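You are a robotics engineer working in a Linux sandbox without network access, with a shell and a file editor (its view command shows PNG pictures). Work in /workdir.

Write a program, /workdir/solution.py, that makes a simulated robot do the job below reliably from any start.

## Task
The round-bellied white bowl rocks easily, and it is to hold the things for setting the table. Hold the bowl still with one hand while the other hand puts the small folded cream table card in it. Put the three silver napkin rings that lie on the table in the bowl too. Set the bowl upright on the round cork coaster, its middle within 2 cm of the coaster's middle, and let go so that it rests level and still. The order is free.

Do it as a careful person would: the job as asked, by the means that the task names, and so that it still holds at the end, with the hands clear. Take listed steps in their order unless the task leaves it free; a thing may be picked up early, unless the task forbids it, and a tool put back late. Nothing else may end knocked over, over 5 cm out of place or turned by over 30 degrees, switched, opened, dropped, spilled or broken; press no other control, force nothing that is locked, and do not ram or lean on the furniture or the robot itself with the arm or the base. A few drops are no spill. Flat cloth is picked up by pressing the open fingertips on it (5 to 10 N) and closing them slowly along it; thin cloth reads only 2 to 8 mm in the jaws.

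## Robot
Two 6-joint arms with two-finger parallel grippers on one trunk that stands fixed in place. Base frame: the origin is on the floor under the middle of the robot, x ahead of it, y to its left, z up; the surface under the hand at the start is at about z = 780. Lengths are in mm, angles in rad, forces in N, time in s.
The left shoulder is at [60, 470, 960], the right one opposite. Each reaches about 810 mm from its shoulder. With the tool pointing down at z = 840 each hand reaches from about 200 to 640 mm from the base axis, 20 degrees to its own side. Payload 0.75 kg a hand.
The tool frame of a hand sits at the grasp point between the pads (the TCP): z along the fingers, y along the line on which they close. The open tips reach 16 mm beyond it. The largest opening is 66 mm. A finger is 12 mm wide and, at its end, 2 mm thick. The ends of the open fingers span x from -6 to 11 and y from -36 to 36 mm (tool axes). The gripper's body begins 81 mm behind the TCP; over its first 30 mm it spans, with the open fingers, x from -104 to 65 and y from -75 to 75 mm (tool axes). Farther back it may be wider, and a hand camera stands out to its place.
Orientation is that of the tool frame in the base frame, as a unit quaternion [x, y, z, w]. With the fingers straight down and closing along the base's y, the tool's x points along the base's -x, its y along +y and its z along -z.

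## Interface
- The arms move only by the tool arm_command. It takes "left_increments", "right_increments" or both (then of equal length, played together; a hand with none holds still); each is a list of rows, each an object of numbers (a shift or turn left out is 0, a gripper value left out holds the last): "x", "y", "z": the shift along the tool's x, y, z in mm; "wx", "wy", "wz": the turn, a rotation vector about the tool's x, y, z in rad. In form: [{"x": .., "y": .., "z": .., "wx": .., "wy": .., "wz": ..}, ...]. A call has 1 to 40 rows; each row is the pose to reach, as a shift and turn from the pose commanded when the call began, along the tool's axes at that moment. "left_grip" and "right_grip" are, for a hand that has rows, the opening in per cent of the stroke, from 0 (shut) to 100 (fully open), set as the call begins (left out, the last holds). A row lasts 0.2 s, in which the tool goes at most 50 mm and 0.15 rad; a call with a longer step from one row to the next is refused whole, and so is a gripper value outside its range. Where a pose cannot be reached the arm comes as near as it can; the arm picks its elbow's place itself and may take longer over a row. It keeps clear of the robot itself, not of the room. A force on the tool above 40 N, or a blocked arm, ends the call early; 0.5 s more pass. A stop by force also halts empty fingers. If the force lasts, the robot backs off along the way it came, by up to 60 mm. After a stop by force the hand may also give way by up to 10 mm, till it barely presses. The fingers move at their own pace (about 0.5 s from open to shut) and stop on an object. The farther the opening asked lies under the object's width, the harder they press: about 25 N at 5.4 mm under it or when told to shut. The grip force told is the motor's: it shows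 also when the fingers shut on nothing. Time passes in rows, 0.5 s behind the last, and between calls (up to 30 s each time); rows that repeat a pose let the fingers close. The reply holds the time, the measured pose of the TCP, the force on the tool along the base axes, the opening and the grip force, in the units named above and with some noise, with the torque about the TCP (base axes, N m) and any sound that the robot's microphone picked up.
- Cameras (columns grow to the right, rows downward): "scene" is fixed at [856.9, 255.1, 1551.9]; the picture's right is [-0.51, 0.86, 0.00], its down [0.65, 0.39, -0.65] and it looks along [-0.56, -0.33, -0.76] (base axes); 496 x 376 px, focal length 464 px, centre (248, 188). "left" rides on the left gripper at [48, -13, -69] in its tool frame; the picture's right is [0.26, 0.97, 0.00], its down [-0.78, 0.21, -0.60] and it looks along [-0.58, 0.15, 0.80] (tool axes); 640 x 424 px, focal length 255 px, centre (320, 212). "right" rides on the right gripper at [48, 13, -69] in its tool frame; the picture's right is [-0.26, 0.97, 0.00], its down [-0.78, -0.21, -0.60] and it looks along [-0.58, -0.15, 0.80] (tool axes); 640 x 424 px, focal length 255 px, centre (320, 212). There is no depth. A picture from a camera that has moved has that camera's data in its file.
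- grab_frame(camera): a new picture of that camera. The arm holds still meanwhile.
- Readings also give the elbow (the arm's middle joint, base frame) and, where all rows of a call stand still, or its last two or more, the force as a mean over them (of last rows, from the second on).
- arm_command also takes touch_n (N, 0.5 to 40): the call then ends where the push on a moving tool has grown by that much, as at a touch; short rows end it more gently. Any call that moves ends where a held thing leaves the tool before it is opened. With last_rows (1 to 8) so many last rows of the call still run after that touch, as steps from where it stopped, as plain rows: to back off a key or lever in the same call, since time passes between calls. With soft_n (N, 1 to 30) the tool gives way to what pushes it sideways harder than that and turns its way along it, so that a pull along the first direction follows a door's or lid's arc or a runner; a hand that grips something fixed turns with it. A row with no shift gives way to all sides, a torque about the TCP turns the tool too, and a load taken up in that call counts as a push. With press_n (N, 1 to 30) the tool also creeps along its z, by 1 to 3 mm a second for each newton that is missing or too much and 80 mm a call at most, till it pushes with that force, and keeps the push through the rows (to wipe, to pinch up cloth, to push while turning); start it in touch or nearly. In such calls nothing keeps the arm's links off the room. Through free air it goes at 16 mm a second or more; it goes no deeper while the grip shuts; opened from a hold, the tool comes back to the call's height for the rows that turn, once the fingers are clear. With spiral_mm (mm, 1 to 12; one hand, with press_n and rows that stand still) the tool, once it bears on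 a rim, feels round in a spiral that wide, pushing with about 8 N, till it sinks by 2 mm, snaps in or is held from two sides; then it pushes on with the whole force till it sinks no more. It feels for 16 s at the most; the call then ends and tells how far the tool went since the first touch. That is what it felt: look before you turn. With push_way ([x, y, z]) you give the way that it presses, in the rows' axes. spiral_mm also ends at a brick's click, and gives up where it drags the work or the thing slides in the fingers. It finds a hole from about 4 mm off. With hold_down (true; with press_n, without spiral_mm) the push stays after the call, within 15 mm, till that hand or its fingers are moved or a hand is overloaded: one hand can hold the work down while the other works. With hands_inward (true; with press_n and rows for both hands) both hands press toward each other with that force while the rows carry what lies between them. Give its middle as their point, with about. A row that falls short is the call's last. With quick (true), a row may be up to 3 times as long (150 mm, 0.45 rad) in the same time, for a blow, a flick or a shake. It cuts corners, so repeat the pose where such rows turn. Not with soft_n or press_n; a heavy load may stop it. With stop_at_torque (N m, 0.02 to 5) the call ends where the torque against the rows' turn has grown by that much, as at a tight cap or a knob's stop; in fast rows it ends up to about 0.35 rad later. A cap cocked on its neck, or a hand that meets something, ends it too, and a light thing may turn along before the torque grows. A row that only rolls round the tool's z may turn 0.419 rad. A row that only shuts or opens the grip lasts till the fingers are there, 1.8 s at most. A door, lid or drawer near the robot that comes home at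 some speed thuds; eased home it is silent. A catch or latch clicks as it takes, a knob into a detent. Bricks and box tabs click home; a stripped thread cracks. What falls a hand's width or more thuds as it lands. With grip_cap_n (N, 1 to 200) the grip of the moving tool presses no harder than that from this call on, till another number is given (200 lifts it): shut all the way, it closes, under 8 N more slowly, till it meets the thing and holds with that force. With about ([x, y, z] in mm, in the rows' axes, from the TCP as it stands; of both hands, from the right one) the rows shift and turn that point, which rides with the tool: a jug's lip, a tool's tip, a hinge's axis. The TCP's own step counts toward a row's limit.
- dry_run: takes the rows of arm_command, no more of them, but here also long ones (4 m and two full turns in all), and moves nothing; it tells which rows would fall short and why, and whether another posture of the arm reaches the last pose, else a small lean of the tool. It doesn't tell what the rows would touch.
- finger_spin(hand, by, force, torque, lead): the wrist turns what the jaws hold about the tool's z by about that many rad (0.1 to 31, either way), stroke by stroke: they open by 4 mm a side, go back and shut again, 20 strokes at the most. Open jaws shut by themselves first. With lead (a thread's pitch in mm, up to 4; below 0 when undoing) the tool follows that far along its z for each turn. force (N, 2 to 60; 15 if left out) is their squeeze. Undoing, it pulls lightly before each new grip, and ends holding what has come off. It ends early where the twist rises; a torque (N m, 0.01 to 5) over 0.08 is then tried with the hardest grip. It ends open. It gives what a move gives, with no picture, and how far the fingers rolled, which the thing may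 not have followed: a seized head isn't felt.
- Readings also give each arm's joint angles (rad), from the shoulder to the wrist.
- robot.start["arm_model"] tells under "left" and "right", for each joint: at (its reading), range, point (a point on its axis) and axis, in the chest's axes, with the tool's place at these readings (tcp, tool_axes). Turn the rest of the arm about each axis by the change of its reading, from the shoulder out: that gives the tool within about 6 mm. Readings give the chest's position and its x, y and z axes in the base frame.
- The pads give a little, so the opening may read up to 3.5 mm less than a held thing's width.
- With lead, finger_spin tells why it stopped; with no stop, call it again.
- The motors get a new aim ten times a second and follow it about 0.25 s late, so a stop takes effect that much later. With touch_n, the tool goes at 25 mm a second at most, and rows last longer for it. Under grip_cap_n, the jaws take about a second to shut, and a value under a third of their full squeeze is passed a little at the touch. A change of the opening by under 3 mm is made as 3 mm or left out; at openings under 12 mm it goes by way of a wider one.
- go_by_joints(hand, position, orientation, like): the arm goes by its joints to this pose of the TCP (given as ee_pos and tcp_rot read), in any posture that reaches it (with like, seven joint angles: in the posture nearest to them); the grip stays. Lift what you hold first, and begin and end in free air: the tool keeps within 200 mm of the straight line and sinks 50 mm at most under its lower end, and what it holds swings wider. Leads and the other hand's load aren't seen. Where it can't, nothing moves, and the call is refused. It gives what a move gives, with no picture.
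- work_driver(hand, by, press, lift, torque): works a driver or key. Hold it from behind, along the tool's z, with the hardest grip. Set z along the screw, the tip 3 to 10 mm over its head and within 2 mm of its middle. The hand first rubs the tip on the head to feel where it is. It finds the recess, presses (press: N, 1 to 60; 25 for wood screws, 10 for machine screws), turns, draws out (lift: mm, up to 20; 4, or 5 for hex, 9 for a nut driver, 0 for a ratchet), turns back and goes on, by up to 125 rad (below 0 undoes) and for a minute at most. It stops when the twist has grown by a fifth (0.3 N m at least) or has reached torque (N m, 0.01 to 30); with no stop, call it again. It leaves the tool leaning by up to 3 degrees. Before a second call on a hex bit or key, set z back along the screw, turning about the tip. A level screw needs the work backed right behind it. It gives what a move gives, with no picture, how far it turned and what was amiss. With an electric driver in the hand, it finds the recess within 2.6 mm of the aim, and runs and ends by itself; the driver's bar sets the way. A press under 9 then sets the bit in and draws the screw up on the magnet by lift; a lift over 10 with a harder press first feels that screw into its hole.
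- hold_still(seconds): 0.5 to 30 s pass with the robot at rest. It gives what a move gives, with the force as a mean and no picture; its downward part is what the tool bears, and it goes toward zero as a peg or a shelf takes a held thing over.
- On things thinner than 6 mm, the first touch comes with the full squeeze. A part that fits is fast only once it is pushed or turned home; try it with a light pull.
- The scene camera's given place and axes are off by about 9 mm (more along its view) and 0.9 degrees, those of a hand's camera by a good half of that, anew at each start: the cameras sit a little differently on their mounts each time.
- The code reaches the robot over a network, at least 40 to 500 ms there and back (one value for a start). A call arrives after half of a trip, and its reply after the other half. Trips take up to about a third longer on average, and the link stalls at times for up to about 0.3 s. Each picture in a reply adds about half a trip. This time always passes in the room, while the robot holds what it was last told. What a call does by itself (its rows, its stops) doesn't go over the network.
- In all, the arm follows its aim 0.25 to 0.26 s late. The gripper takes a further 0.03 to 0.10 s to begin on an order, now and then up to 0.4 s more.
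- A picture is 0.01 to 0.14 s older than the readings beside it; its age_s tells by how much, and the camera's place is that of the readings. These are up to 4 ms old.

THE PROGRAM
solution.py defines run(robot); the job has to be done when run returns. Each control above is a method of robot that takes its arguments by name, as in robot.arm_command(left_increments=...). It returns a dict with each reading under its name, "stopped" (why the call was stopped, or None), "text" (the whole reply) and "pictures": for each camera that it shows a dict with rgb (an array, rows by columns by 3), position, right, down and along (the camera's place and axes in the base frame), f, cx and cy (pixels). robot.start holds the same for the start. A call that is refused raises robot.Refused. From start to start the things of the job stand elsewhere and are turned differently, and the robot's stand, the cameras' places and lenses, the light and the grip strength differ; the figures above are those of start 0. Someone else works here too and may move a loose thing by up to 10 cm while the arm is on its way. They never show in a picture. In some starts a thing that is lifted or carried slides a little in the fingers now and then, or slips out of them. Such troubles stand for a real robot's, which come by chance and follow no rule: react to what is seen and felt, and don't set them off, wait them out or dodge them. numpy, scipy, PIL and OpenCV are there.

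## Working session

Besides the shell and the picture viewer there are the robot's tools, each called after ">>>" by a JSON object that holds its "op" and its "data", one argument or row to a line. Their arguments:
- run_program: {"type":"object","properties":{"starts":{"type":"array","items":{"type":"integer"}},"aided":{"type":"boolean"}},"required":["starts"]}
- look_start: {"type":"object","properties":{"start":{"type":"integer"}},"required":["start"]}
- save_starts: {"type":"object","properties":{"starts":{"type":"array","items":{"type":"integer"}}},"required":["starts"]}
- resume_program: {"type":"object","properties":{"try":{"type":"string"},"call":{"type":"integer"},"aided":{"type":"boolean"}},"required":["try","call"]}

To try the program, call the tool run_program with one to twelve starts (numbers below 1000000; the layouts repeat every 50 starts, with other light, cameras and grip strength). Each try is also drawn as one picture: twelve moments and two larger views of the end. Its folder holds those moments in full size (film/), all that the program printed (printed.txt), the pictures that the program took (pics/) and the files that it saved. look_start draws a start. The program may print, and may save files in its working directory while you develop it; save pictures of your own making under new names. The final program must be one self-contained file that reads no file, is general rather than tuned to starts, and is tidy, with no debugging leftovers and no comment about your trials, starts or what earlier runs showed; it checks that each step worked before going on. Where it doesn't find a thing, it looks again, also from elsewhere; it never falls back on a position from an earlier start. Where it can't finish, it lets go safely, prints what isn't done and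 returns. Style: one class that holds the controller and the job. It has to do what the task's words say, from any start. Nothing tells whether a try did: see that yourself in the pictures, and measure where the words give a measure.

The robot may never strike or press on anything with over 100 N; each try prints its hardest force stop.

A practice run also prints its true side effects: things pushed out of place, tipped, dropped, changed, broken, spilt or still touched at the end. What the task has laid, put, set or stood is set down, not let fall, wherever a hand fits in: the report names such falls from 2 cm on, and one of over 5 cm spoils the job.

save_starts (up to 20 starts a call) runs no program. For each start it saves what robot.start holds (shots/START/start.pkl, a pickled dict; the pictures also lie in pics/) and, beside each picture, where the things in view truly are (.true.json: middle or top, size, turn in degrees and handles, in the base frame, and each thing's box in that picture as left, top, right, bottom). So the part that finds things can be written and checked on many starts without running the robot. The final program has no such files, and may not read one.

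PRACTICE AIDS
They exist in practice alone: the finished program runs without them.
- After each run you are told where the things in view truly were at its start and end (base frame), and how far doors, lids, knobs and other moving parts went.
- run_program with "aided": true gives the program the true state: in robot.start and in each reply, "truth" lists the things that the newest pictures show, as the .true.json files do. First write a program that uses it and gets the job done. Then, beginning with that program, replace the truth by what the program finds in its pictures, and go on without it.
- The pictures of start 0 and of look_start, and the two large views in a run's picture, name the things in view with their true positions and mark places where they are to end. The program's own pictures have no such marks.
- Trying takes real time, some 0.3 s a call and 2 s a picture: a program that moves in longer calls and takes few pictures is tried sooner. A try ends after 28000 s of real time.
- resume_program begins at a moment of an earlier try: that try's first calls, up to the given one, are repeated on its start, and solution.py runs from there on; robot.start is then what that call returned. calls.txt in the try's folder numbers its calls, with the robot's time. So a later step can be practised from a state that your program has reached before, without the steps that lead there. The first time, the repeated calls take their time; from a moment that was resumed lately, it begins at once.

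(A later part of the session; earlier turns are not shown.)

>>> {"op": "run_program", "data": {
  "starts": [300,301,302,304,305,306,307,309,311,312,314,316]
}}

```text
start 300: the program ran to its end; ended at 229 s after 147 calls; force stops 0; side effects: none; picture: runs/068_start300/film.png
truly, at the start (base frame, mm): cereal bowl middle [498.0, -91.0, 814.0], turned 91.0 degrees; table card middle [304.0, 31.0, 808.0], turned 145.0 degrees; bowl top [498.0, -91.0, 788.0], turned 91.0 degrees; napkin ring middle [541.0, 108.0, 794.0], turned -109.0 degrees; napkin ring middle [277.0, 144.0, 794.0], turned 110.0 degrees; napkin ring middle [441.0, 264.0, 794.0], turned -17.0 degrees; coaster top [451.0, -318.0, 786.0], turned -117.0 degrees; coaster middle [451.0, -318.0, 783.0], turned -117.0 degrees; tall coverless book middle [743.0, -128.0, 864.0], turned 0.0 degrees; glue-stained coverless book middle [741.0, -160.0, 860.0], turned 0.0 degrees; short pale coverless book middle [743.0, -99.0, 854.0], turned 0.0 degrees; short tan coverless book middle [742.0, -66.0, 853.0], turned 0.0 degrees; thin coverless book middle [743.0, -189.0, 865.0], turned 0.0 degrees; medium white pumpkin middle [645.0, 365.0, 833.0], turned -172.0 degrees
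truly, at the end (base frame, mm): cereal bowl middle [457.0, -314.0, 820.0], turned 113.0 degrees; table card middle [449.0, -308.0, 849.0], turned 91.0 degrees; bowl top [457.0, -314.0, 794.0], turned 113.0 degrees; napkin ring middle [476.0, -285.0, 827.0], turned 175.0 degrees; napkin ring middle [487.0, -330.0, 830.0], turned 107.0 degrees; napkin ring middle [445.0, -317.0, 808.0], turned -1.0 degrees; coaster top [451.0, -318.0, 786.0], turned -117.0 degrees; coaster middle [451.0, -318.0, 783.0], turned -117.0 degrees
Mishap: the ring is not where it was.
Done: the filled bowl stands on the coaster.

start 301: the program ran to its end; ended at 234 s after 127 calls; force stops 0; side effects: none; picture: runs/068_start301/film.png
truly, at the start (base frame, mm): cereal bowl middle [518.0, -103.0, 814.0], turned -125.0 degrees; table card middle [351.0, 98.0, 808.0], turned -166.0 degrees; bowl top [518.0, -103.0, 788.0], turned -125.0 degrees; napkin ring middle [451.0, 77.0, 794.0], turned 135.0 degrees; napkin ring middle [455.0, 279.0, 794.0], turned -114.0 degrees; napkin ring middle [459.0, 208.0, 794.0], turned -85.0 degrees; coaster top [530.0, -354.0, 786.0], turned 175.0 degrees; coaster middle [530.0, -354.0, 783.0], turned 175.0 degrees
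truly, at the end (base frame, mm): cereal bowl middle [529.0, -355.0, 820.0], turned -148.0 degrees; table card middle [518.0, -350.0, 845.0], turned -120.0 degrees; bowl top [529.0, -355.0, 794.0], turned -148.0 degrees; napkin ring middle [564.0, -351.0, 828.0], turned 135.0 degrees; napkin ring middle [531.0, -390.0, 828.0], turned -154.0 degrees; napkin ring middle [519.0, -348.0, 808.0], turned -42.0 degrees; coaster top [530.0, -354.0, 786.0], turned 175.0 degrees; coaster middle [530.0, -354.0, 783.0], turned 175.0 degrees
truly, parts that move: lighter gas slider slides from 0 (shut) to 12 (open) mm: 0 at the start, 0 to 0 on the way, 0 at the end; lighter trigger slides from 0 (shut) to 9 (open) mm: -0 at the start, -0 to -0 on the way, -0 at the end
Done: the filled bowl stands on the coaster.

start 302: the program ran to its end; ended at 433 s after 221 calls; force stops 0; side effects: none; picture: runs/068_start302/film.png
truly, at the start (base frame, mm): cereal bowl middle [427.0, -31.0, 814.0], turned -30.0 degrees; table card middle [281.0, 140.0, 808.0], turned 15.0 degrees; bowl top [427.0, -31.0, 788.0], turned -30.0 degrees; napkin ring middle [413.0, 209.0, 794.0], turned -51.0 degrees; napkin ring middle [305.0, 357.0, 794.0], turned 121.0 degrees; napkin ring middle [520.0, 177.0, 794.0], turned 33.0 degrees; coaster top [512.0, -292.0, 786.0], turned 55.0 degrees; medium white pumpkin middle [645.0, 465.0, 833.0], turned -172.0 degrees; coaster middle [512.0, -292.0, 783.0], turned 55.0 degrees; dark carved bookend middle [739.0, 174.0, 878.0], turned -180.0 degrees
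truly, at the end (base frame, mm): cereal bowl middle [509.0, -292.0, 820.0], turned -72.0 degrees; table card middle [494.0, -280.0, 842.0], turned 56.0 degrees; bowl top [509.0, -292.0, 794.0], turned -72.0 degrees; napkin ring middle [521.0, -325.0, 826.0], turned -78.0 degrees; napkin ring middle [500.0, -285.0, 808.0], turned 131.0 degrees; napkin ring middle [530.0, -279.0, 820.0], turned -85.0 degrees; coaster top [512.0, -292.0, 786.0], turned 55.0 degrees; coaster middle [512.0, -292.0, 783.0], turned 55.0 degrees; medium white pumpkin middle [645.0, 465.0, 833.0], turned -172.0 degrees; green candle lighter middle [675.0, -627.0, 790.0], turned 0.0 degrees
truly, parts that move: lighter gas slider slides from 0 (shut) to 12 (open) mm: 0 at the start, 0 to 0 on the way, 0 at the end; lighter trigger slides from 0 (shut) to 9 (open) mm: -0 at the start, -0 to -0 on the way, -0 at the end
Mishap: the card slipped out of the left hand.
Mishap: the card is not where it was.
Done: the filled bowl stands on the coaster.

start 304: the program ran to its end; ended at 247 s after 132 calls; force stops 0; side effects: none; picture: runs/068_start304/film.png
truly, at the start (base frame, mm): cereal bowl middle [496.0, -108.0, 814.0], turned -152.0 degrees; table card middle [329.0, 149.0, 808.0], turned 178.0 degrees; bowl top [496.0, -108.0, 788.0], turned -152.0 degrees; napkin ring middle [616.0, 60.0, 794.0], turned 172.0 degrees; napkin ring middle [343.0, 271.0, 794.0], turned 176.0 degrees; napkin ring middle [431.0, 256.0, 794.0], turned -145.0 degrees; coaster top [572.0, -281.0, 786.0], turned -171.0 degrees; coaster middle [572.0, -281.0, 783.0], turned -171.0 degrees
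truly, at the end (base frame, mm): cereal bowl middle [575.0, -281.0, 820.0], turned 163.0 degrees; table card middle [567.0, -271.0, 846.0], turned 31.0 degrees; bowl top [575.0, -281.0, 794.0], turned 163.0 degrees; napkin ring middle [608.0, -292.0, 827.0], turned 17.0 degrees; napkin ring middle [564.0, -315.0, 827.0], turned 102.0 degrees; napkin ring middle [569.0, -270.0, 808.0], turned -168.0 degrees; coaster top [572.0, -281.0, 786.0], turned -171.0 degrees; coaster middle [572.0, -281.0, 783.0], turned -171.0 degrees
truly, parts that move: lighter gas slider slides from 0 (shut) to 12 (open) mm: 0 at the start, 0 to 0 on the way, 0 at the end
Mishap: the bowl is not where it was.
Done: the filled bowl stands on the coaster.

start 305: the program ran to its end; ended at 280 s after 167 calls; force stops 0; side effects: none; picture: runs/068_start305/film.png
truly, at the start (base frame, mm): cereal bowl middle [398.0, -122.0, 814.0], turned 60.0 degrees; table card middle [412.0, 41.0, 808.0], turned -14.0 degrees; bowl top [398.0, -122.0, 788.0], turned 60.0 degrees; napkin ring middle [574.0, -20.0, 794.0], turned 152.0 degrees; napkin ring middle [314.0, 179.0, 794.0], turned -140.0 degrees; napkin ring middle [555.0, 272.0, 794.0], turned 162.0 degrees; coaster top [410.0, -423.0, 786.0], turned 91.0 degrees; coaster middle [410.0, -423.0, 783.0], turned 91.0 degrees
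truly, at the end (base frame, mm): cereal bowl middle [408.0, -423.0, 820.0], turned 24.0 degrees; table card middle [396.0, -426.0, 844.0], turned -79.0 degrees; bowl top [408.0, -423.0, 794.0], turned 24.0 degrees; napkin ring middle [434.0, -446.0, 828.0], turned -123.0 degrees; napkin ring middle [396.0, -423.0, 808.0], turned -101.0 degrees; napkin ring middle [430.0, -396.0, 828.0], turned 51.0 degrees; coaster top [410.0, -423.0, 786.0], turned 90.0 degrees; coaster middle [410.0, -423.0, 783.0], turned 90.0 degrees; medium white pumpkin middle [695.0, 415.0, 833.0], turned -172.0 degrees
Mishap: the card slipped out of the left hand.
Done: the filled bowl stands on the coaster.

start 306: the program ran to its end; ended at 275 s after 143 calls; force stops 0; side effects: none; picture: runs/068_start306/film.png
truly, at the start (base frame, mm): cereal bowl middle [347.0, -179.0, 814.0], turned 60.0 degrees; table card middle [398.0, 19.0, 808.0], turned -178.0 degrees; bowl top [347.0, -179.0, 788.0], turned 60.0 degrees; napkin ring middle [523.0, -107.0, 794.0], turned -57.0 degrees; napkin ring middle [332.0, 155.0, 794.0], turned 97.0 degrees; napkin ring middle [406.0, 209.0, 794.0], turned 99.0 degrees; coaster top [295.0, -368.0, 786.0], turned -62.0 degrees; coaster middle [295.0, -368.0, 783.0], turned -62.0 degrees; brown carved bookend middle [746.0, -323.0, 878.0], turned 0.0 degrees; thin coverless book middle [743.0, -189.0, 865.0], turned 0.0 degrees; glue-stained coverless book middle [741.0, -160.0, 860.0], turned 0.0 degrees; tall coverless book middle [743.0, -128.0, 864.0], turned 0.0 degrees; short pale coverless book middle [743.0, -99.0, 854.0], turned 0.0 degrees; short tan coverless book middle [742.0, -66.0, 853.0], turned 0.0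 degrees; dark carved bookend middle [739.0, 74.0, 878.0], turned -180.0 degrees
truly, at the end (base frame, mm): cereal bowl middle [291.0, -364.0, 820.0], turned 25.0 degrees; table card middle [279.0, -366.0, 846.0], turned 98.0 degrees; bowl top [291.0, -364.0, 794.0], turned 25.0 degrees; napkin ring middle [305.0, -344.0, 821.0], turned -64.0 degrees; napkin ring middle [280.0, -359.0, 808.0], turned 143.0 degrees; napkin ring middle [313.0, -391.0, 826.0], turned 93.0 degrees; coaster top [295.0, -368.0, 786.0], turned -63.0 degrees; coaster middle [295.0, -368.0, 783.0], turned -63.0 degrees
Mishap: the card is not where it was.
Done: the filled bowl stands on the coaster.

start 307: the program ran to its end; ended at 290 s after 156 calls; force stops 0; side effects: none; picture: runs/068_start307/film.png
truly, at the start (base frame, mm): cereal bowl middle [453.0, -124.0, 814.0], turned 13.0 degrees; table card middle [288.0, 31.0, 808.0], turned -172.0 degrees; bowl top [453.0, -124.0, 788.0], turned 13.0 degrees; napkin ring middle [583.0, 8.0, 794.0], turned -84.0 degrees; napkin ring middle [289.0, 127.0, 794.0], turned -97.0 degrees; napkin ring middle [403.0, 233.0, 794.0], turned -138.0 degrees; coaster top [456.0, -326.0, 786.0], turned -64.0 degrees; coaster middle [456.0, -326.0, 783.0], turned -64.0 degrees
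truly, at the end (base frame, mm): cereal bowl middle [454.0, -328.0, 820.0], turned -3.0 degrees; table card middle [442.0, -333.0, 846.0], turned 113.0 degrees; bowl top [454.0, -328.0, 794.0], turned -3.0 degrees; napkin ring middle [469.0, -295.0, 829.0], turned -171.0 degrees; napkin ring middle [486.0, -343.0, 826.0], turned -69.0 degrees; napkin ring middle [442.0, -330.0, 808.0], turned -92.0 degrees; coaster top [456.0, -326.0, 786.0], turned -64.0 degrees; coaster middle [456.0, -326.0, 783.0], turned -64.0 degrees
Mishap: the card is not where it was.
Done: the filled bowl stands on the coaster.

start 309: the program ran to its end; ended at 276 s after 164 calls; force stops 0; side effects: none; picture: runs/068_start309/film.png
truly, at the start (base frame, mm): cereal bowl middle [433.0, -160.0, 814.0], turned -68.0 degrees; table card middle [300.0, 4.0, 808.0], turned 31.0 degrees; bowl top [433.0, -160.0, 788.0], turned -68.0 degrees; napkin ring middle [518.0, 33.0, 794.0], turned 50.0 degrees; napkin ring middle [264.0, 97.0, 794.0], turned -12.0 degrees; napkin ring middle [353.0, 227.0, 794.0], turned 175.0 degrees; coaster top [361.0, -495.0, 786.0], turned 75.0 degrees; dark carved bookend middle [739.0, 74.0, 878.0], turned -180.0 degrees
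truly, at the end (base frame, mm): cereal bowl middle [362.0, -498.0, 820.0], turned -106.0 degrees; table card middle [348.0, -499.0, 846.0], turned 91.0 degrees; napkin ring middle [380.0, -479.0, 821.0], turned -38.0 degrees; napkin ring middle [382.0, -526.0, 827.0], turned 115.0 degrees; napkin ring middle [351.0, -494.0, 808.0], turned 171.0 degrees; coaster middle [361.0, -494.0, 783.0], turned 75.0 degrees
truly, parts that move: lighter gas slider slides from 0 (shut) to 12 (open) mm: 0 at the start, 0 to 0 on the way, 0 at the end
Mishap: the ring is not where it was.
Done: the filled bowl stands on the coaster.

start 311: the program ran to its end; ended at 334 s after 200 calls; force stops 0; side effects: none; picture: runs/068_start311/film.png
truly, at the start (base frame, mm): cereal bowl middle [412.0, -107.0, 814.0], turned -13.0 degrees; table card middle [300.0, 64.0, 808.0], turned -144.0 degrees; bowl top [412.0, -107.0, 788.0], turned -13.0 degrees; napkin ring middle [563.0, 4.0, 794.0], turned -35.0 degrees; napkin ring middle [291.0, 236.0, 794.0], turned 160.0 degrees; napkin ring middle [458.0, 212.0, 794.0], turned 45.0 degrees; coaster top [503.0, -388.0, 786.0], turned -97.0 degrees; coaster middle [503.0, -388.0, 783.0], turned -97.0 degrees
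truly, at the end (base frame, mm): cereal bowl middle [503.0, -387.0, 820.0], turned -58.0 degrees; table card middle [491.0, -388.0, 845.0], turned -85.0 degrees; bowl top [503.0, -387.0, 794.0], turned -58.0 degrees; napkin ring middle [530.0, -365.0, 827.0], turned -117.0 degrees; napkin ring middle [489.0, -383.0, 813.0], turned -152.0 degrees; napkin ring middle [525.0, -414.0, 820.0], turned 32.0 degrees; coaster top [503.0, -388.0, 786.0], turned -97.0 degrees; coaster middle [503.0, -388.0, 783.0], turned -97.0 degrees; lighter gas slider middle [589.0, -671.0, 802.0], slid to 0.0 (shut 0.0, open 12.0)
truly, parts that move: lighter gas slider slides from 0 (shut) to 12 (open) mm: 0 at the start, 0 to 0 on the way, 0 at the end; lighter trigger slides from 0 (shut) to 9 (open) mm: -0 at the start, -0 to -0 on the way, -0 at the end
Mishap: the card slipped out of the left hand.
Mishap: the card slipped out of the left hand.
Done: the filled bowl stands on the coaster.

start 312: the program ran to its end; ended at 261 s after 156 calls; force stops 0; side effects: none; picture: runs/068_start312/film.png
truly, at the start (base frame, mm): cereal bowl middle [458.0, -205.0, 814.0], turned 89.0 degrees; table card middle [307.0, 48.0, 808.0], turned 8.0 degrees; bowl top [458.0, -205.0, 788.0], turned 89.0 degrees; napkin ring middle [515.0, -63.0, 794.0], turned 158.0 degrees; napkin ring middle [362.0, 212.0, 794.0], turned -178.0 degrees; napkin ring middle [412.0, 134.0, 794.0], turned -98.0 degrees; coaster top [459.0, -363.0, 786.0], turned 95.0 degrees; coaster middle [459.0, -363.0, 783.0], turned 95.0 degrees; dark carved bookend middle [739.0, 74.0, 878.0], turned -180.0 degrees
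truly, at the end (base frame, mm): cereal bowl middle [463.0, -358.0, 820.0], turned 68.0 degrees; table card middle [450.0, -357.0, 845.0], turned -93.0 degrees; bowl top [463.0, -358.0, 794.0], turned 68.0 degrees; napkin ring middle [487.0, -333.0, 827.0], turned 168.0 degrees; napkin ring middle [450.0, -358.0, 808.0], turned -108.0 degrees; napkin ring middle [490.0, -382.0, 827.0], turned -14.0 degrees; coaster top [459.0, -361.0, 786.0], turned 94.0 degrees; coaster middle [459.0, -361.0, 783.0], turned 94.0 degrees
Mishap: the card is not where it was.
Mishap: the card slipped out of the left hand.
Done: the filled bowl stands on the coaster.

start 314: the program ran to its end; ended at 297 s after 193 calls; force stops 0; side effects: none; picture: runs/068_start314/film.png
truly, at the start (base frame, mm): cereal bowl middle [309.0, -100.0, 814.0], turned -104.0 degrees; table card middle [288.0, 71.0, 808.0], turned 119.0 degrees; bowl top [309.0, -100.0, 788.0], turned -104.0 degrees; napkin ring middle [477.0, 167.0, 794.0], turned 165.0 degrees; napkin ring middle [268.0, 268.0, 794.0], turned -165.0 degrees; napkin ring middle [490.0, 298.0, 794.0], turned -160.0 degrees; coaster top [444.0, -341.0, 786.0], turned 108.0 degrees; medium white pumpkin middle [645.0, 415.0, 833.0], turned -172.0 degrees; coaster middle [444.0, -341.0, 783.0], turned 108.0 degrees; dark carved bookend middle [739.0, 124.0, 878.0], turned -180.0 degrees
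truly, at the end (base frame, mm): cereal bowl middle [444.0, -342.0, 820.0], turned -114.0 degrees; table card middle [435.0, -350.0, 845.0], turned 135.0 degrees; bowl top [444.0, -342.0, 794.0], turned -114.0 degrees; napkin ring middle [478.0, -347.0, 824.0], turned -135.0 degrees; napkin ring middle [441.0, -314.0, 823.0], turned -100.0 degrees; napkin ring middle [432.0, -342.0, 808.0], turned -79.0 degrees; coaster top [444.0, -341.0, 786.0], turned 108.0 degrees; coaster middle [444.0, -341.0, 783.0], turned 108.0 degrees; medium white pumpkin middle [645.0, 415.0, 833.0], turned -172.0 degrees
truly, parts that move: lighter gas slider slides from 0 (shut) to 12 (open) mm: 0 at the start, 0 to 0 on the way, 0 at the end
Mishap: the card is not where it was.
Mishap: the card slipped out of the left hand.
Mishap: the bowl slipped out of the right hand.
Mishap: the bowl slipped out of the right hand.
Done: the filled bowl stands on the coaster.

start 316: the program ran to its end; ended at 286 s after 173 calls; force stops 0; side effects: none; picture: runs/068_start316/film.png
truly, at the start (base frame, mm): cereal bowl middle [389.0, -67.0, 814.0], turned 73.0 degrees; table card middle [462.0, 94.0, 808.0], turned 92.0 degrees; bowl top [389.0, -67.0, 788.0], turned 73.0 degrees; napkin ring middle [588.0, 137.0, 794.0], turned -14.0 degrees; napkin ring middle [375.0, 312.0, 794.0], turned 157.0 degrees; napkin ring middle [387.0, 161.0, 794.0], turned -77.0 degrees; coaster top [456.0, -401.0, 786.0], turned 66.0 degrees
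truly, at the end (base frame, mm): cereal bowl middle [458.0, -396.0, 820.0], turned 58.0 degrees; table card middle [445.0, -397.0, 846.0], turned 97.0 degrees; bowl top [458.0, -396.0, 794.0], turned 58.0 degrees; napkin ring middle [478.0, -366.0, 826.0], turned -84.0 degrees; napkin ring middle [490.0, -414.0, 827.0], turned -178.0 degrees; napkin ring middle [447.0, -399.0, 808.0], turned -28.0 degrees; coaster top [456.0, -400.0, 786.0], turned 66.0 degrees; coaster middle [456.0, -400.0, 783.0], turned 66.0 degrees; medium white pumpkin middle [695.0, 415.0, 833.0], turned -172.0 degrees
truly, parts that move: lighter trigger slides from 0 (shut) to 9 (open) mm: -0 at the start, -0 to -0 on the way, -0 at the end
Mishap: the bowl slid in the right hand.
Mishap: the ring slipped out of the left hand.
Mishap: the bowl slipped out of the right hand.
Done: the filled bowl stands on the coaster.
```

```bash
cd /workdir && md5sum solution.py && cat sol/[a-d]_*.py | md5sum && ls runs | tail -3; grep -nE "truth|open\(|pickle|import |runs/|TODO" solution.py; python -m pyflakes solution.py 2>&1 | head
```

```text
da86dd7c5a3b844a94937283fb6c5121  solution.py
da86dd7c5a3b844a94937283fb6c5121  -
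068_start312
068_start314
068_start316
6:from itertools import product
7:from types import SimpleNamespace
9:import cv2
10:import numpy as np
11:from scipy.spatial.transform import Rotation
python3.13: No module named pyflakes
```

>>> {"op": "run_program", "data": {
  "starts": [40,41,42,43,44,45,46,47,48,49]
}}

```text
start 40: the program ran to its end; ended at 228 s after 139 calls; force stops 0; side effects: none; picture: runs/069_start40/film.png
truly, at the start (base frame, mm): cereal bowl middle [459.0, -45.0, 814.0], turned 1.0 degrees; table card middle [308.0, 13.0, 808.0], turned -129.0 degrees; bowl top [459.0, -45.0, 788.0], turned 1.0 degrees; napkin ring middle [434.0, 156.0, 794.0], turned -15.0 degrees; napkin ring middle [291.0, 373.0, 794.0], turned -128.0 degrees; napkin ring middle [504.0, 182.0, 794.0], turned 83.0 degrees; coaster top [501.0, -292.0, 786.0], turned -47.0 degrees; coaster middle [501.0, -292.0, 783.0], turned -47.0 degrees
truly, at the end (base frame, mm): cereal bowl middle [501.0, -293.0, 820.0], turned -22.0 degrees; table card middle [493.0, -287.0, 849.0], turned -87.0 degrees; bowl top [501.0, -293.0, 794.0], turned -22.0 degrees; napkin ring middle [523.0, -319.0, 825.0], turned -56.0 degrees; napkin ring middle [491.0, -286.0, 808.0], turned -110.0 degrees; napkin ring middle [519.0, -270.0, 823.0], turned -44.0 degrees; coaster top [501.0, -292.0, 786.0], turned -47.0 degrees; coaster middle [501.0, -292.0, 783.0], turned -47.0 degrees; green candle lighter middle [675.0, -627.0, 790.0], turned 0.0 degrees
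truly, parts that move: lighter gas slider slides from 0 (shut) to 12 (open) mm: 0 at the start, 0 to 0 on the way, 0 at the end
Done: the filled bowl stands on the coaster.

start 41: the program ran to its end; ended at 274 s after 140 calls; force stops 0; side effects: none; picture: runs/069_start41/film.png
truly, at the start (base frame, mm): cereal bowl middle [315.0, -77.0, 814.0], turned -3.0 degrees; table card middle [290.0, 63.0, 808.0], turned -22.0 degrees; bowl top [315.0, -77.0, 788.0], turned -3.0 degrees; napkin ring middle [548.0, -7.0, 794.0], turned -58.0 degrees; napkin ring middle [363.0, 247.0, 794.0], turned 18.0 degrees; napkin ring middle [468.0, 181.0, 794.0], turned -16.0 degrees; coaster top [336.0, -416.0, 786.0], turned -179.0 degrees; coaster middle [336.0, -416.0, 783.0], turned -179.0 degrees
truly, at the end (base frame, mm): cereal bowl middle [338.0, -412.0, 820.0], turned -52.0 degrees; table card middle [326.0, -414.0, 845.0], turned -85.0 degrees; napkin ring middle [362.0, -385.0, 828.0], turned -98.0 degrees; napkin ring middle [364.0, -435.0, 826.0], turned 67.0 degrees; napkin ring middle [325.0, -412.0, 808.0], turned 15.0 degrees; coaster middle [336.0, -415.0, 783.0], turned -179.0 degrees
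Done: the filled bowl stands on the coaster.

start 42: the program ran to its end; ended at 282 s after 167 calls; force stops 0; side effects: none; picture: runs/069_start42/film.png
truly, at the start (base frame, mm): cereal bowl middle [444.0, -127.0, 814.0], turned -166.0 degrees; table card middle [288.0, -92.0, 808.0], turned 29.0 degrees; bowl top [444.0, -127.0, 788.0], turned -166.0 degrees; napkin ring middle [345.0, 86.0, 794.0], turned 48.0 degrees; napkin ring middle [351.0, 160.0, 794.0], turned -7.0 degrees; napkin ring middle [470.0, 241.0, 794.0], turned -168.0 degrees; coaster top [314.0, -373.0, 786.0], turned 171.0 degrees; coaster middle [314.0, -373.0, 783.0], turned 171.0 degrees; thin coverless book middle [743.0, -189.0, 865.0], turned 0.0 degrees; glue-stained coverless book middle [741.0, -160.0, 860.0], turned 0.0 degrees; tall coverless book middle [743.0, -128.0, 864.0], turned 0.0 degrees; short pale coverless book middle [743.0, -99.0, 854.0], turned 0.0 degrees; short tan coverless book middle [742.0, -66.0, 853.0], turned 0.0 degrees; brown carved bookend middle [746.0, -323.0, 878.0], turned 0.0 degrees; medium white pumpkin middle [645.0, 365.0, 833.0], turned -172.0 degrees
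truly, at the end (base frame, mm): cereal bowl middle [313.0, -373.0, 820.0], turned 165.0 degrees; table card middle [300.0, -375.0, 845.0], turned -74.0 degrees; bowl top [313.0, -373.0, 794.0], turned 165.0 degrees; napkin ring middle [324.0, -346.0, 822.0], turned 41.0 degrees; napkin ring middle [342.0, -392.0, 825.0], turned 24.0 degrees; napkin ring middle [301.0, -370.0, 808.0], turned -124.0 degrees; coaster top [314.0, -373.0, 786.0], turned 171.0 degrees; coaster middle [314.0, -373.0, 783.0], turned 171.0 degrees
Mishap: the card is not where it was.
Done: the filled bowl stands on the coaster.

start 43: the program ran to its end; ended at 243 s after 140 calls; force stops 0; side effects: none; picture: runs/069_start43/film.png
truly, at the start (base frame, mm): cereal bowl middle [346.0, -186.0, 814.0], turned -122.0 degrees; table card middle [324.0, 2.0, 808.0], turned 27.0 degrees; bowl top [346.0, -186.0, 788.0], turned -122.0 degrees; napkin ring middle [439.0, 48.0, 794.0], turned -109.0 degrees; napkin ring middle [307.0, 161.0, 794.0], turned -38.0 degrees; napkin ring middle [542.0, 263.0, 794.0], turned 72.0 degrees; coaster top [515.0, -249.0, 786.0], turned -90.0 degrees; coaster middle [515.0, -249.0, 783.0], turned -90.0 degrees
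truly, at the end (base frame, mm): cereal bowl middle [512.0, -261.0, 820.0], turned -171.0 degrees; table card middle [500.0, -260.0, 846.0], turned 82.0 degrees; bowl top [512.0, -261.0, 794.0], turned -171.0 degrees; napkin ring middle [544.0, -247.0, 828.0], turned -120.0 degrees; napkin ring middle [501.0, -256.0, 808.0], turned -33.0 degrees; napkin ring middle [527.0, -293.0, 827.0], turned 115.0 degrees; coaster top [515.0, -249.0, 786.0], turned -90.0 degrees; coaster middle [515.0, -249.0, 783.0], turned -90.0 degrees; medium white pumpkin middle [645.0, 415.0, 833.0], turned -172.0 degrees; shed antler middle [591.0, 712.0, 861.0], turned 84.0 degrees
truly, parts that move: lighter gas slider slides from 0 (shut) to 12 (open) mm: 0 at the start, 0 to 0 on the way, 0 at the end
Mishap: the bowl slid in the right hand.
Done: the filled bowl stands on the coaster.

start 44: the program ran to its end; ended at 247 s after 146 calls; force stops 0; side effects: none; picture: runs/069_start44/film.png
truly, at the start (base frame, mm): cereal bowl middle [433.0, -151.0, 814.0], turned -116.0 degrees; table card middle [279.0, -110.0, 808.0], turned -92.0 degrees; bowl top [433.0, -151.0, 788.0], turned -116.0 degrees; napkin ring middle [452.0, 35.0, 794.0], turned 88.0 degrees; napkin ring middle [300.0, 95.0, 794.0], turned -170.0 degrees; napkin ring middle [542.0, 192.0, 794.0], turned -90.0 degrees; coaster top [433.0, -435.0, 786.0], turned 50.0 degrees; coaster middle [433.0, -435.0, 783.0], turned 50.0 degrees
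truly, at the end (base frame, mm): cereal bowl middle [430.0, -434.0, 820.0], turned -135.0 degrees; table card middle [416.0, -437.0, 846.0], turned -77.0 degrees; bowl top [430.0, -434.0, 794.0], turned -135.0 degrees; napkin ring middle [459.0, -453.0, 829.0], turned 14.0 degrees; napkin ring middle [446.0, -402.0, 828.0], turned 99.0 degrees; napkin ring middle [418.0, -436.0, 808.0], turned 6.0 degrees; coaster middle [433.0, -435.0, 783.0], turned 50.0 degrees; medium white pumpkin middle [645.0, 365.0, 833.0], turned -172.0 degrees; shed antler middle [591.0, 662.0, 861.0], turned 84.0 degrees
Done: the filled bowl stands on the coaster.

start 45: the program ran to its end; ended at 395 s after 191 calls; force stops 0; side effects: none; picture: runs/069_start45/film.png
truly, at the start (base frame, mm): cereal bowl middle [296.0, -70.0, 814.0], turned -180.0 degrees; table card middle [280.0, 144.0, 808.0], turned -140.0 degrees; bowl top [296.0, -70.0, 788.0], turned -180.0 degrees; napkin ring middle [403.0, 86.0, 794.0], turned -90.0 degrees; napkin ring middle [385.0, 356.0, 794.0], turned -72.0 degrees; napkin ring middle [477.0, 132.0, 794.0], turned 106.0 degrees; coaster top [321.0, -339.0, 786.0], turned -144.0 degrees; coaster middle [321.0, -339.0, 783.0], turned -144.0 degrees
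truly, at the end (base frame, mm): cereal bowl middle [326.0, -336.0, 820.0], turned 142.0 degrees; table card middle [315.0, -339.0, 845.0], turned -73.0 degrees; bowl top [326.0, -336.0, 794.0], turned 142.0 degrees; napkin ring middle [338.0, -310.0, 822.0], turned -95.0 degrees; napkin ring middle [315.0, -331.0, 808.0], turned -39.0 degrees; napkin ring middle [354.0, -356.0, 825.0], turned 103.0 degrees; coaster top [321.0, -339.0, 786.0], turned -144.0 degrees; coaster middle [321.0, -339.0, 783.0], turned -144.0 degrees; lighter gas slider middle [589.0, -621.0, 802.0], slid to 0.0 (shut 0.0, open 12.0); green candle lighter middle [675.0, -627.0, 790.0], turned 0.0 degrees
truly, parts that move: lighter gas slider slides from 0 (shut) to 12 (open) mm: 0 at the start, 0 to 0 on the way, 0 at the end
Mishap: the card slipped out of the left hand.
Mishap: the card slipped out of the left hand.
Done: the filled bowl stands on the coaster.

start 46: the program ran to its end; ended at 293 s after 162 calls; force stops 0; side effects: none; picture: runs/069_start46/film.png
truly, at the start (base frame, mm): cereal bowl middle [358.0, -85.0, 814.0], turned 40.0 degrees; table card middle [343.0, 112.0, 808.0], turned -84.0 degrees; bowl top [358.0, -85.0, 788.0], turned 40.0 degrees; napkin ring middle [544.0, 125.0, 794.0], turned 4.0 degrees; napkin ring middle [373.0, 338.0, 794.0], turned -155.0 degrees; napkin ring middle [439.0, 264.0, 794.0], turned -2.0 degrees; coaster top [481.0, -312.0, 786.0], turned -38.0 degrees; coaster middle [481.0, -312.0, 783.0], turned -38.0 degrees
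truly, at the end (base frame, mm): cereal bowl middle [483.0, -308.0, 820.0], turned 11.0 degrees; table card middle [470.0, -313.0, 846.0], turned -71.0 degrees; bowl top [483.0, -308.0, 794.0], turned 11.0 degrees; napkin ring middle [502.0, -279.0, 830.0], turned -91.0 degrees; napkin ring middle [512.0, -328.0, 826.0], turned -162.0 degrees; napkin ring middle [470.0, -309.0, 808.0], turned 46.0 degrees; coaster top [481.0, -312.0, 786.0], turned -38.0 degrees; coaster middle [481.0, -312.0, 783.0], turned -38.0 degrees; green candle lighter middle [675.0, -627.0, 790.0], turned 0.0 degrees
truly, parts that move: lighter gas slider slides from 0 (shut) to 12 (open) mm: 0 at the start, 0 to 0 on the way, 0 at the end; lighter trigger slides from 0 (shut) to 9 (open) mm: -0 at the start, -0 to -0 on the way, -0 at the end
Mishap: the card slipped out of the left hand.
Done: the filled bowl stands on the coaster.

start 47: the program ran to its end; ended at 392 s after 190 calls; force stops 0; side effects: none; picture: runs/069_start47/film.png
truly, at the start (base frame, mm): cereal bowl middle [305.0, -70.0, 814.0], turned -84.0 degrees; table card middle [309.0, 136.0, 808.0], turned 178.0 degrees; bowl top [305.0, -70.0, 788.0], turned -84.0 degrees; napkin ring middle [482.0, 68.0, 794.0], turned -94.0 degrees; napkin ring middle [383.0, 284.0, 794.0], turned -16.0 degrees; napkin ring middle [484.0, 202.0, 794.0], turned 55.0 degrees; coaster top [425.0, -304.0, 786.0], turned 33.0 degrees; coaster middle [425.0, -304.0, 783.0], turned 33.0 degrees
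truly, at the end (base frame, mm): cereal bowl middle [425.0, -302.0, 820.0], turned -114.0 degrees; table card middle [412.0, -305.0, 845.0], turned -72.0 degrees; bowl top [425.0, -302.0, 794.0], turned -114.0 degrees; napkin ring middle [431.0, -275.0, 821.0], turned -128.0 degrees; napkin ring middle [413.0, -302.0, 808.0], turned 33.0 degrees; napkin ring middle [456.0, -317.0, 826.0], turned 56.0 degrees; coaster top [424.0, -303.0, 786.0], turned 33.0 degrees; coaster middle [424.0, -303.0, 783.0], turned 33.0 degrees; medium white pumpkin middle [645.0, 465.0, 833.0], turned -172.0 degrees; green candle lighter middle [675.0, -627.0, 790.0], turned 0.0 degrees
truly, parts that move: lighter gas slider slides from 0 (shut) to 12 (open) mm: 0 at the start, 0 to 0 on the way, 0 at the end; lighter trigger slides from 0 (shut) to 9 (open) mm: -0 at the start, -0 to -0 on the way, -0 at the end
Mishap: the card slipped out of the left hand.
Mishap: the card slipped out of the left hand.
Mishap: the card slipped out of the left hand.
Done: the filled bowl stands on the coaster.

start 48: the program ran to its end; ended at 217 s after 132 calls; force stops 0; side effects: none; picture: runs/069_start48/film.png
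truly, at the start (base frame, mm): cereal bowl middle [448.0, -71.0, 814.0], turned 121.0 degrees; table card middle [332.0, 164.0, 808.0], turned -10.0 degrees; bowl top [448.0, -71.0, 788.0], turned 121.0 degrees; napkin ring middle [498.0, 88.0, 794.0], turned 73.0 degrees; napkin ring middle [407.0, 247.0, 794.0], turned -37.0 degrees; napkin ring middle [508.0, 333.0, 794.0], turned 20.0 degrees; coaster top [375.0, -368.0, 786.0], turned 121.0 degrees; coaster middle [375.0, -368.0, 783.0], turned 121.0 degrees
truly, at the end (base frame, mm): cereal bowl middle [376.0, -370.0, 820.0], turned 115.0 degrees; table card middle [370.0, -363.0, 848.0], turned -68.0 degrees; bowl top [375.0, -370.0, 794.0], turned 115.0 degrees; napkin ring middle [390.0, -339.0, 829.0], turned 4.0 degrees; napkin ring middle [364.0, -373.0, 808.0], turned 6.0 degrees; napkin ring middle [408.0, -384.0, 826.0], turned 37.0 degrees; coaster top [375.0, -368.0, 786.0], turned 121.0 degrees; coaster middle [375.0, -368.0, 783.0], turned 121.0 degrees; lighter gas slider middle [639.0, -621.0, 802.0], slid to 0.0 (shut 0.0, open 12.0)
truly, parts that move: lighter gas slider slides from 0 (shut) to 12 (open) mm: 0 at the start, 0 to 0 on the way, 0 at the end
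Mishap: the bowl is not where it was.
Done: the filled bowl stands on the coaster.

start 49: the program ran to its end; ended at 288 s after 154 calls; force stops 0; side effects: none; picture: runs/069_start49/film.png
truly, at the start (base frame, mm): cereal bowl middle [464.0, -62.0, 814.0], turned -99.0 degrees; table card middle [285.0, 40.0, 808.0], turned 29.0 degrees; bowl top [464.0, -62.0, 788.0], turned -99.0 degrees; napkin ring middle [572.0, 133.0, 794.0], turned -44.0 degrees; napkin ring middle [295.0, 172.0, 794.0], turned -91.0 degrees; napkin ring middle [343.0, 276.0, 794.0], turned 61.0 degrees; coaster top [377.0, -350.0, 786.0], turned -144.0 degrees; coaster middle [377.0, -350.0, 783.0], turned -144.0 degrees
truly, at the end (base frame, mm): cereal bowl middle [376.0, -350.0, 820.0], turned -102.0 degrees; table card middle [366.0, -356.0, 844.0], turned 114.0 degrees; bowl top [376.0, -350.0, 794.0], turned -102.0 degrees; napkin ring middle [392.0, -322.0, 823.0], turned -125.0 degrees; napkin ring middle [405.0, -370.0, 820.0], turned -82.0 degrees; napkin ring middle [359.0, -353.0, 815.0], turned 112.0 degrees; coaster top [377.0, -350.0, 786.0], turned -144.0 degrees; coaster middle [377.0, -350.0, 783.0], turned -144.0 degrees
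truly, parts that move: lighter gas slider slides from 0 (shut) to 12 (open) mm: 0 at the start, 0 to 0 on the way, 0 at the end
Mishap: the card slipped out of the left hand.
Mishap: the bowl slid in the right hand.
Done: the filled bowl stands on the coaster.
```

```bash
cd /workdir && md5sum solution.py runs/069_start4*/solution.py | cut -c1-32 | sort | uniq -c; ls runs/069_start47/film; cat runs/069_start4*/printed.txt | sort | uniq -c; grep -il "stopped\|thud" runs/069_start4*/calls.txt; python - <<'E'
import cv2,numpy as np,glob
ims=[]
for n in range(40,50):
    f=sorted(glob.glob(f'/workdir/runs/069_start{n}/pics/*_right.png'))[-1]
    im=cv2.resize(cv2.imread(f),(400,265)); cv2.putText(im,str(n),(6,24),0,0.8,(0,0,255),2); ims.append(im)
ims+=[ims[0]*0]*2
cv2.imwrite('/workdir/dev/final_ends.png',np.vstack([np.hstack(ims[i:i+4]) for i in (0,4,8)]))
E
```

```text
     11 da86dd7c5a3b844a94937283fb6c5121
00_0s.png
01_26s.png
02_46s.png
03_70s.png
04_90s.png
05_116s.png
06_138s.png
07_175s.png
08_213s.png
09_268s.png
10_318s.png
11_392s.png
     10 Done: the filled bowl stands on the coaster.
      1 Mishap: the bowl is not where it was.
      2 Mishap: the bowl slid in the right hand.
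      1 Mishap: the card is not where it was.
      7 Mishap: the card slipped out of the left hand.
```

View /workdir/runs/069_start47/film.png

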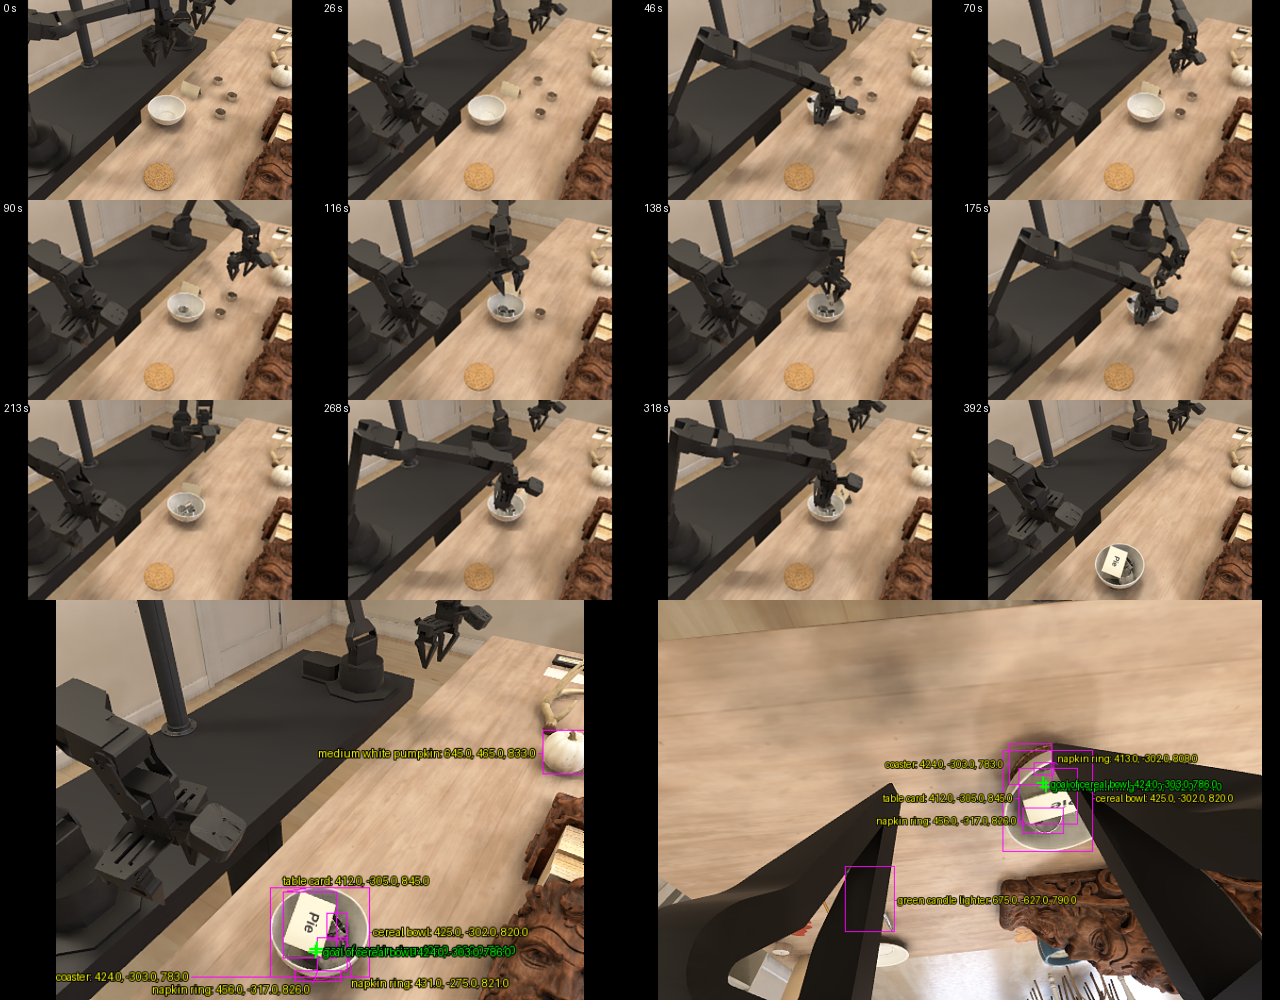

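View /workdir/dev/final_ends.png

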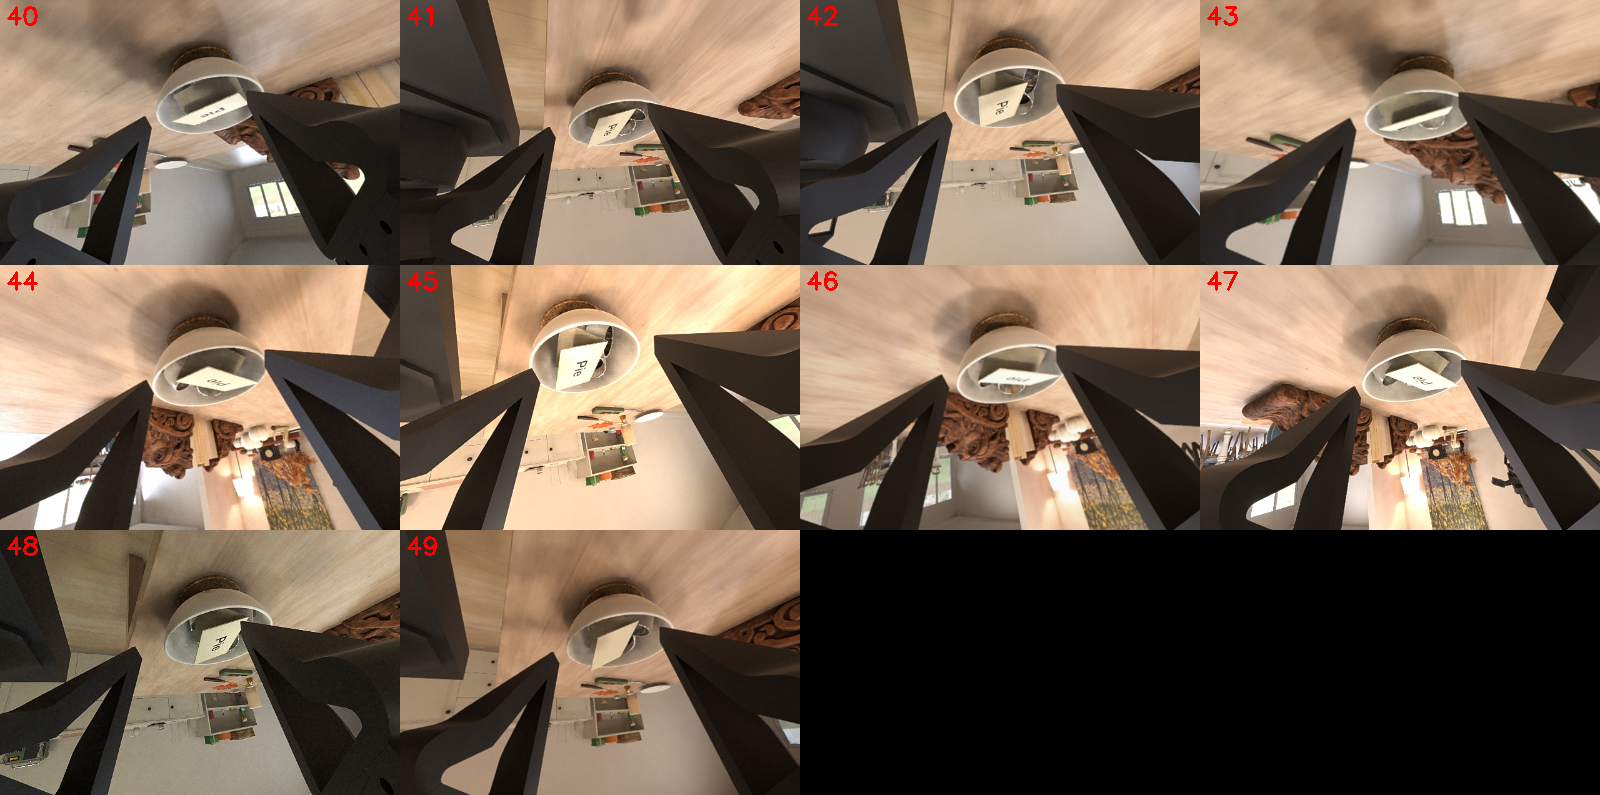

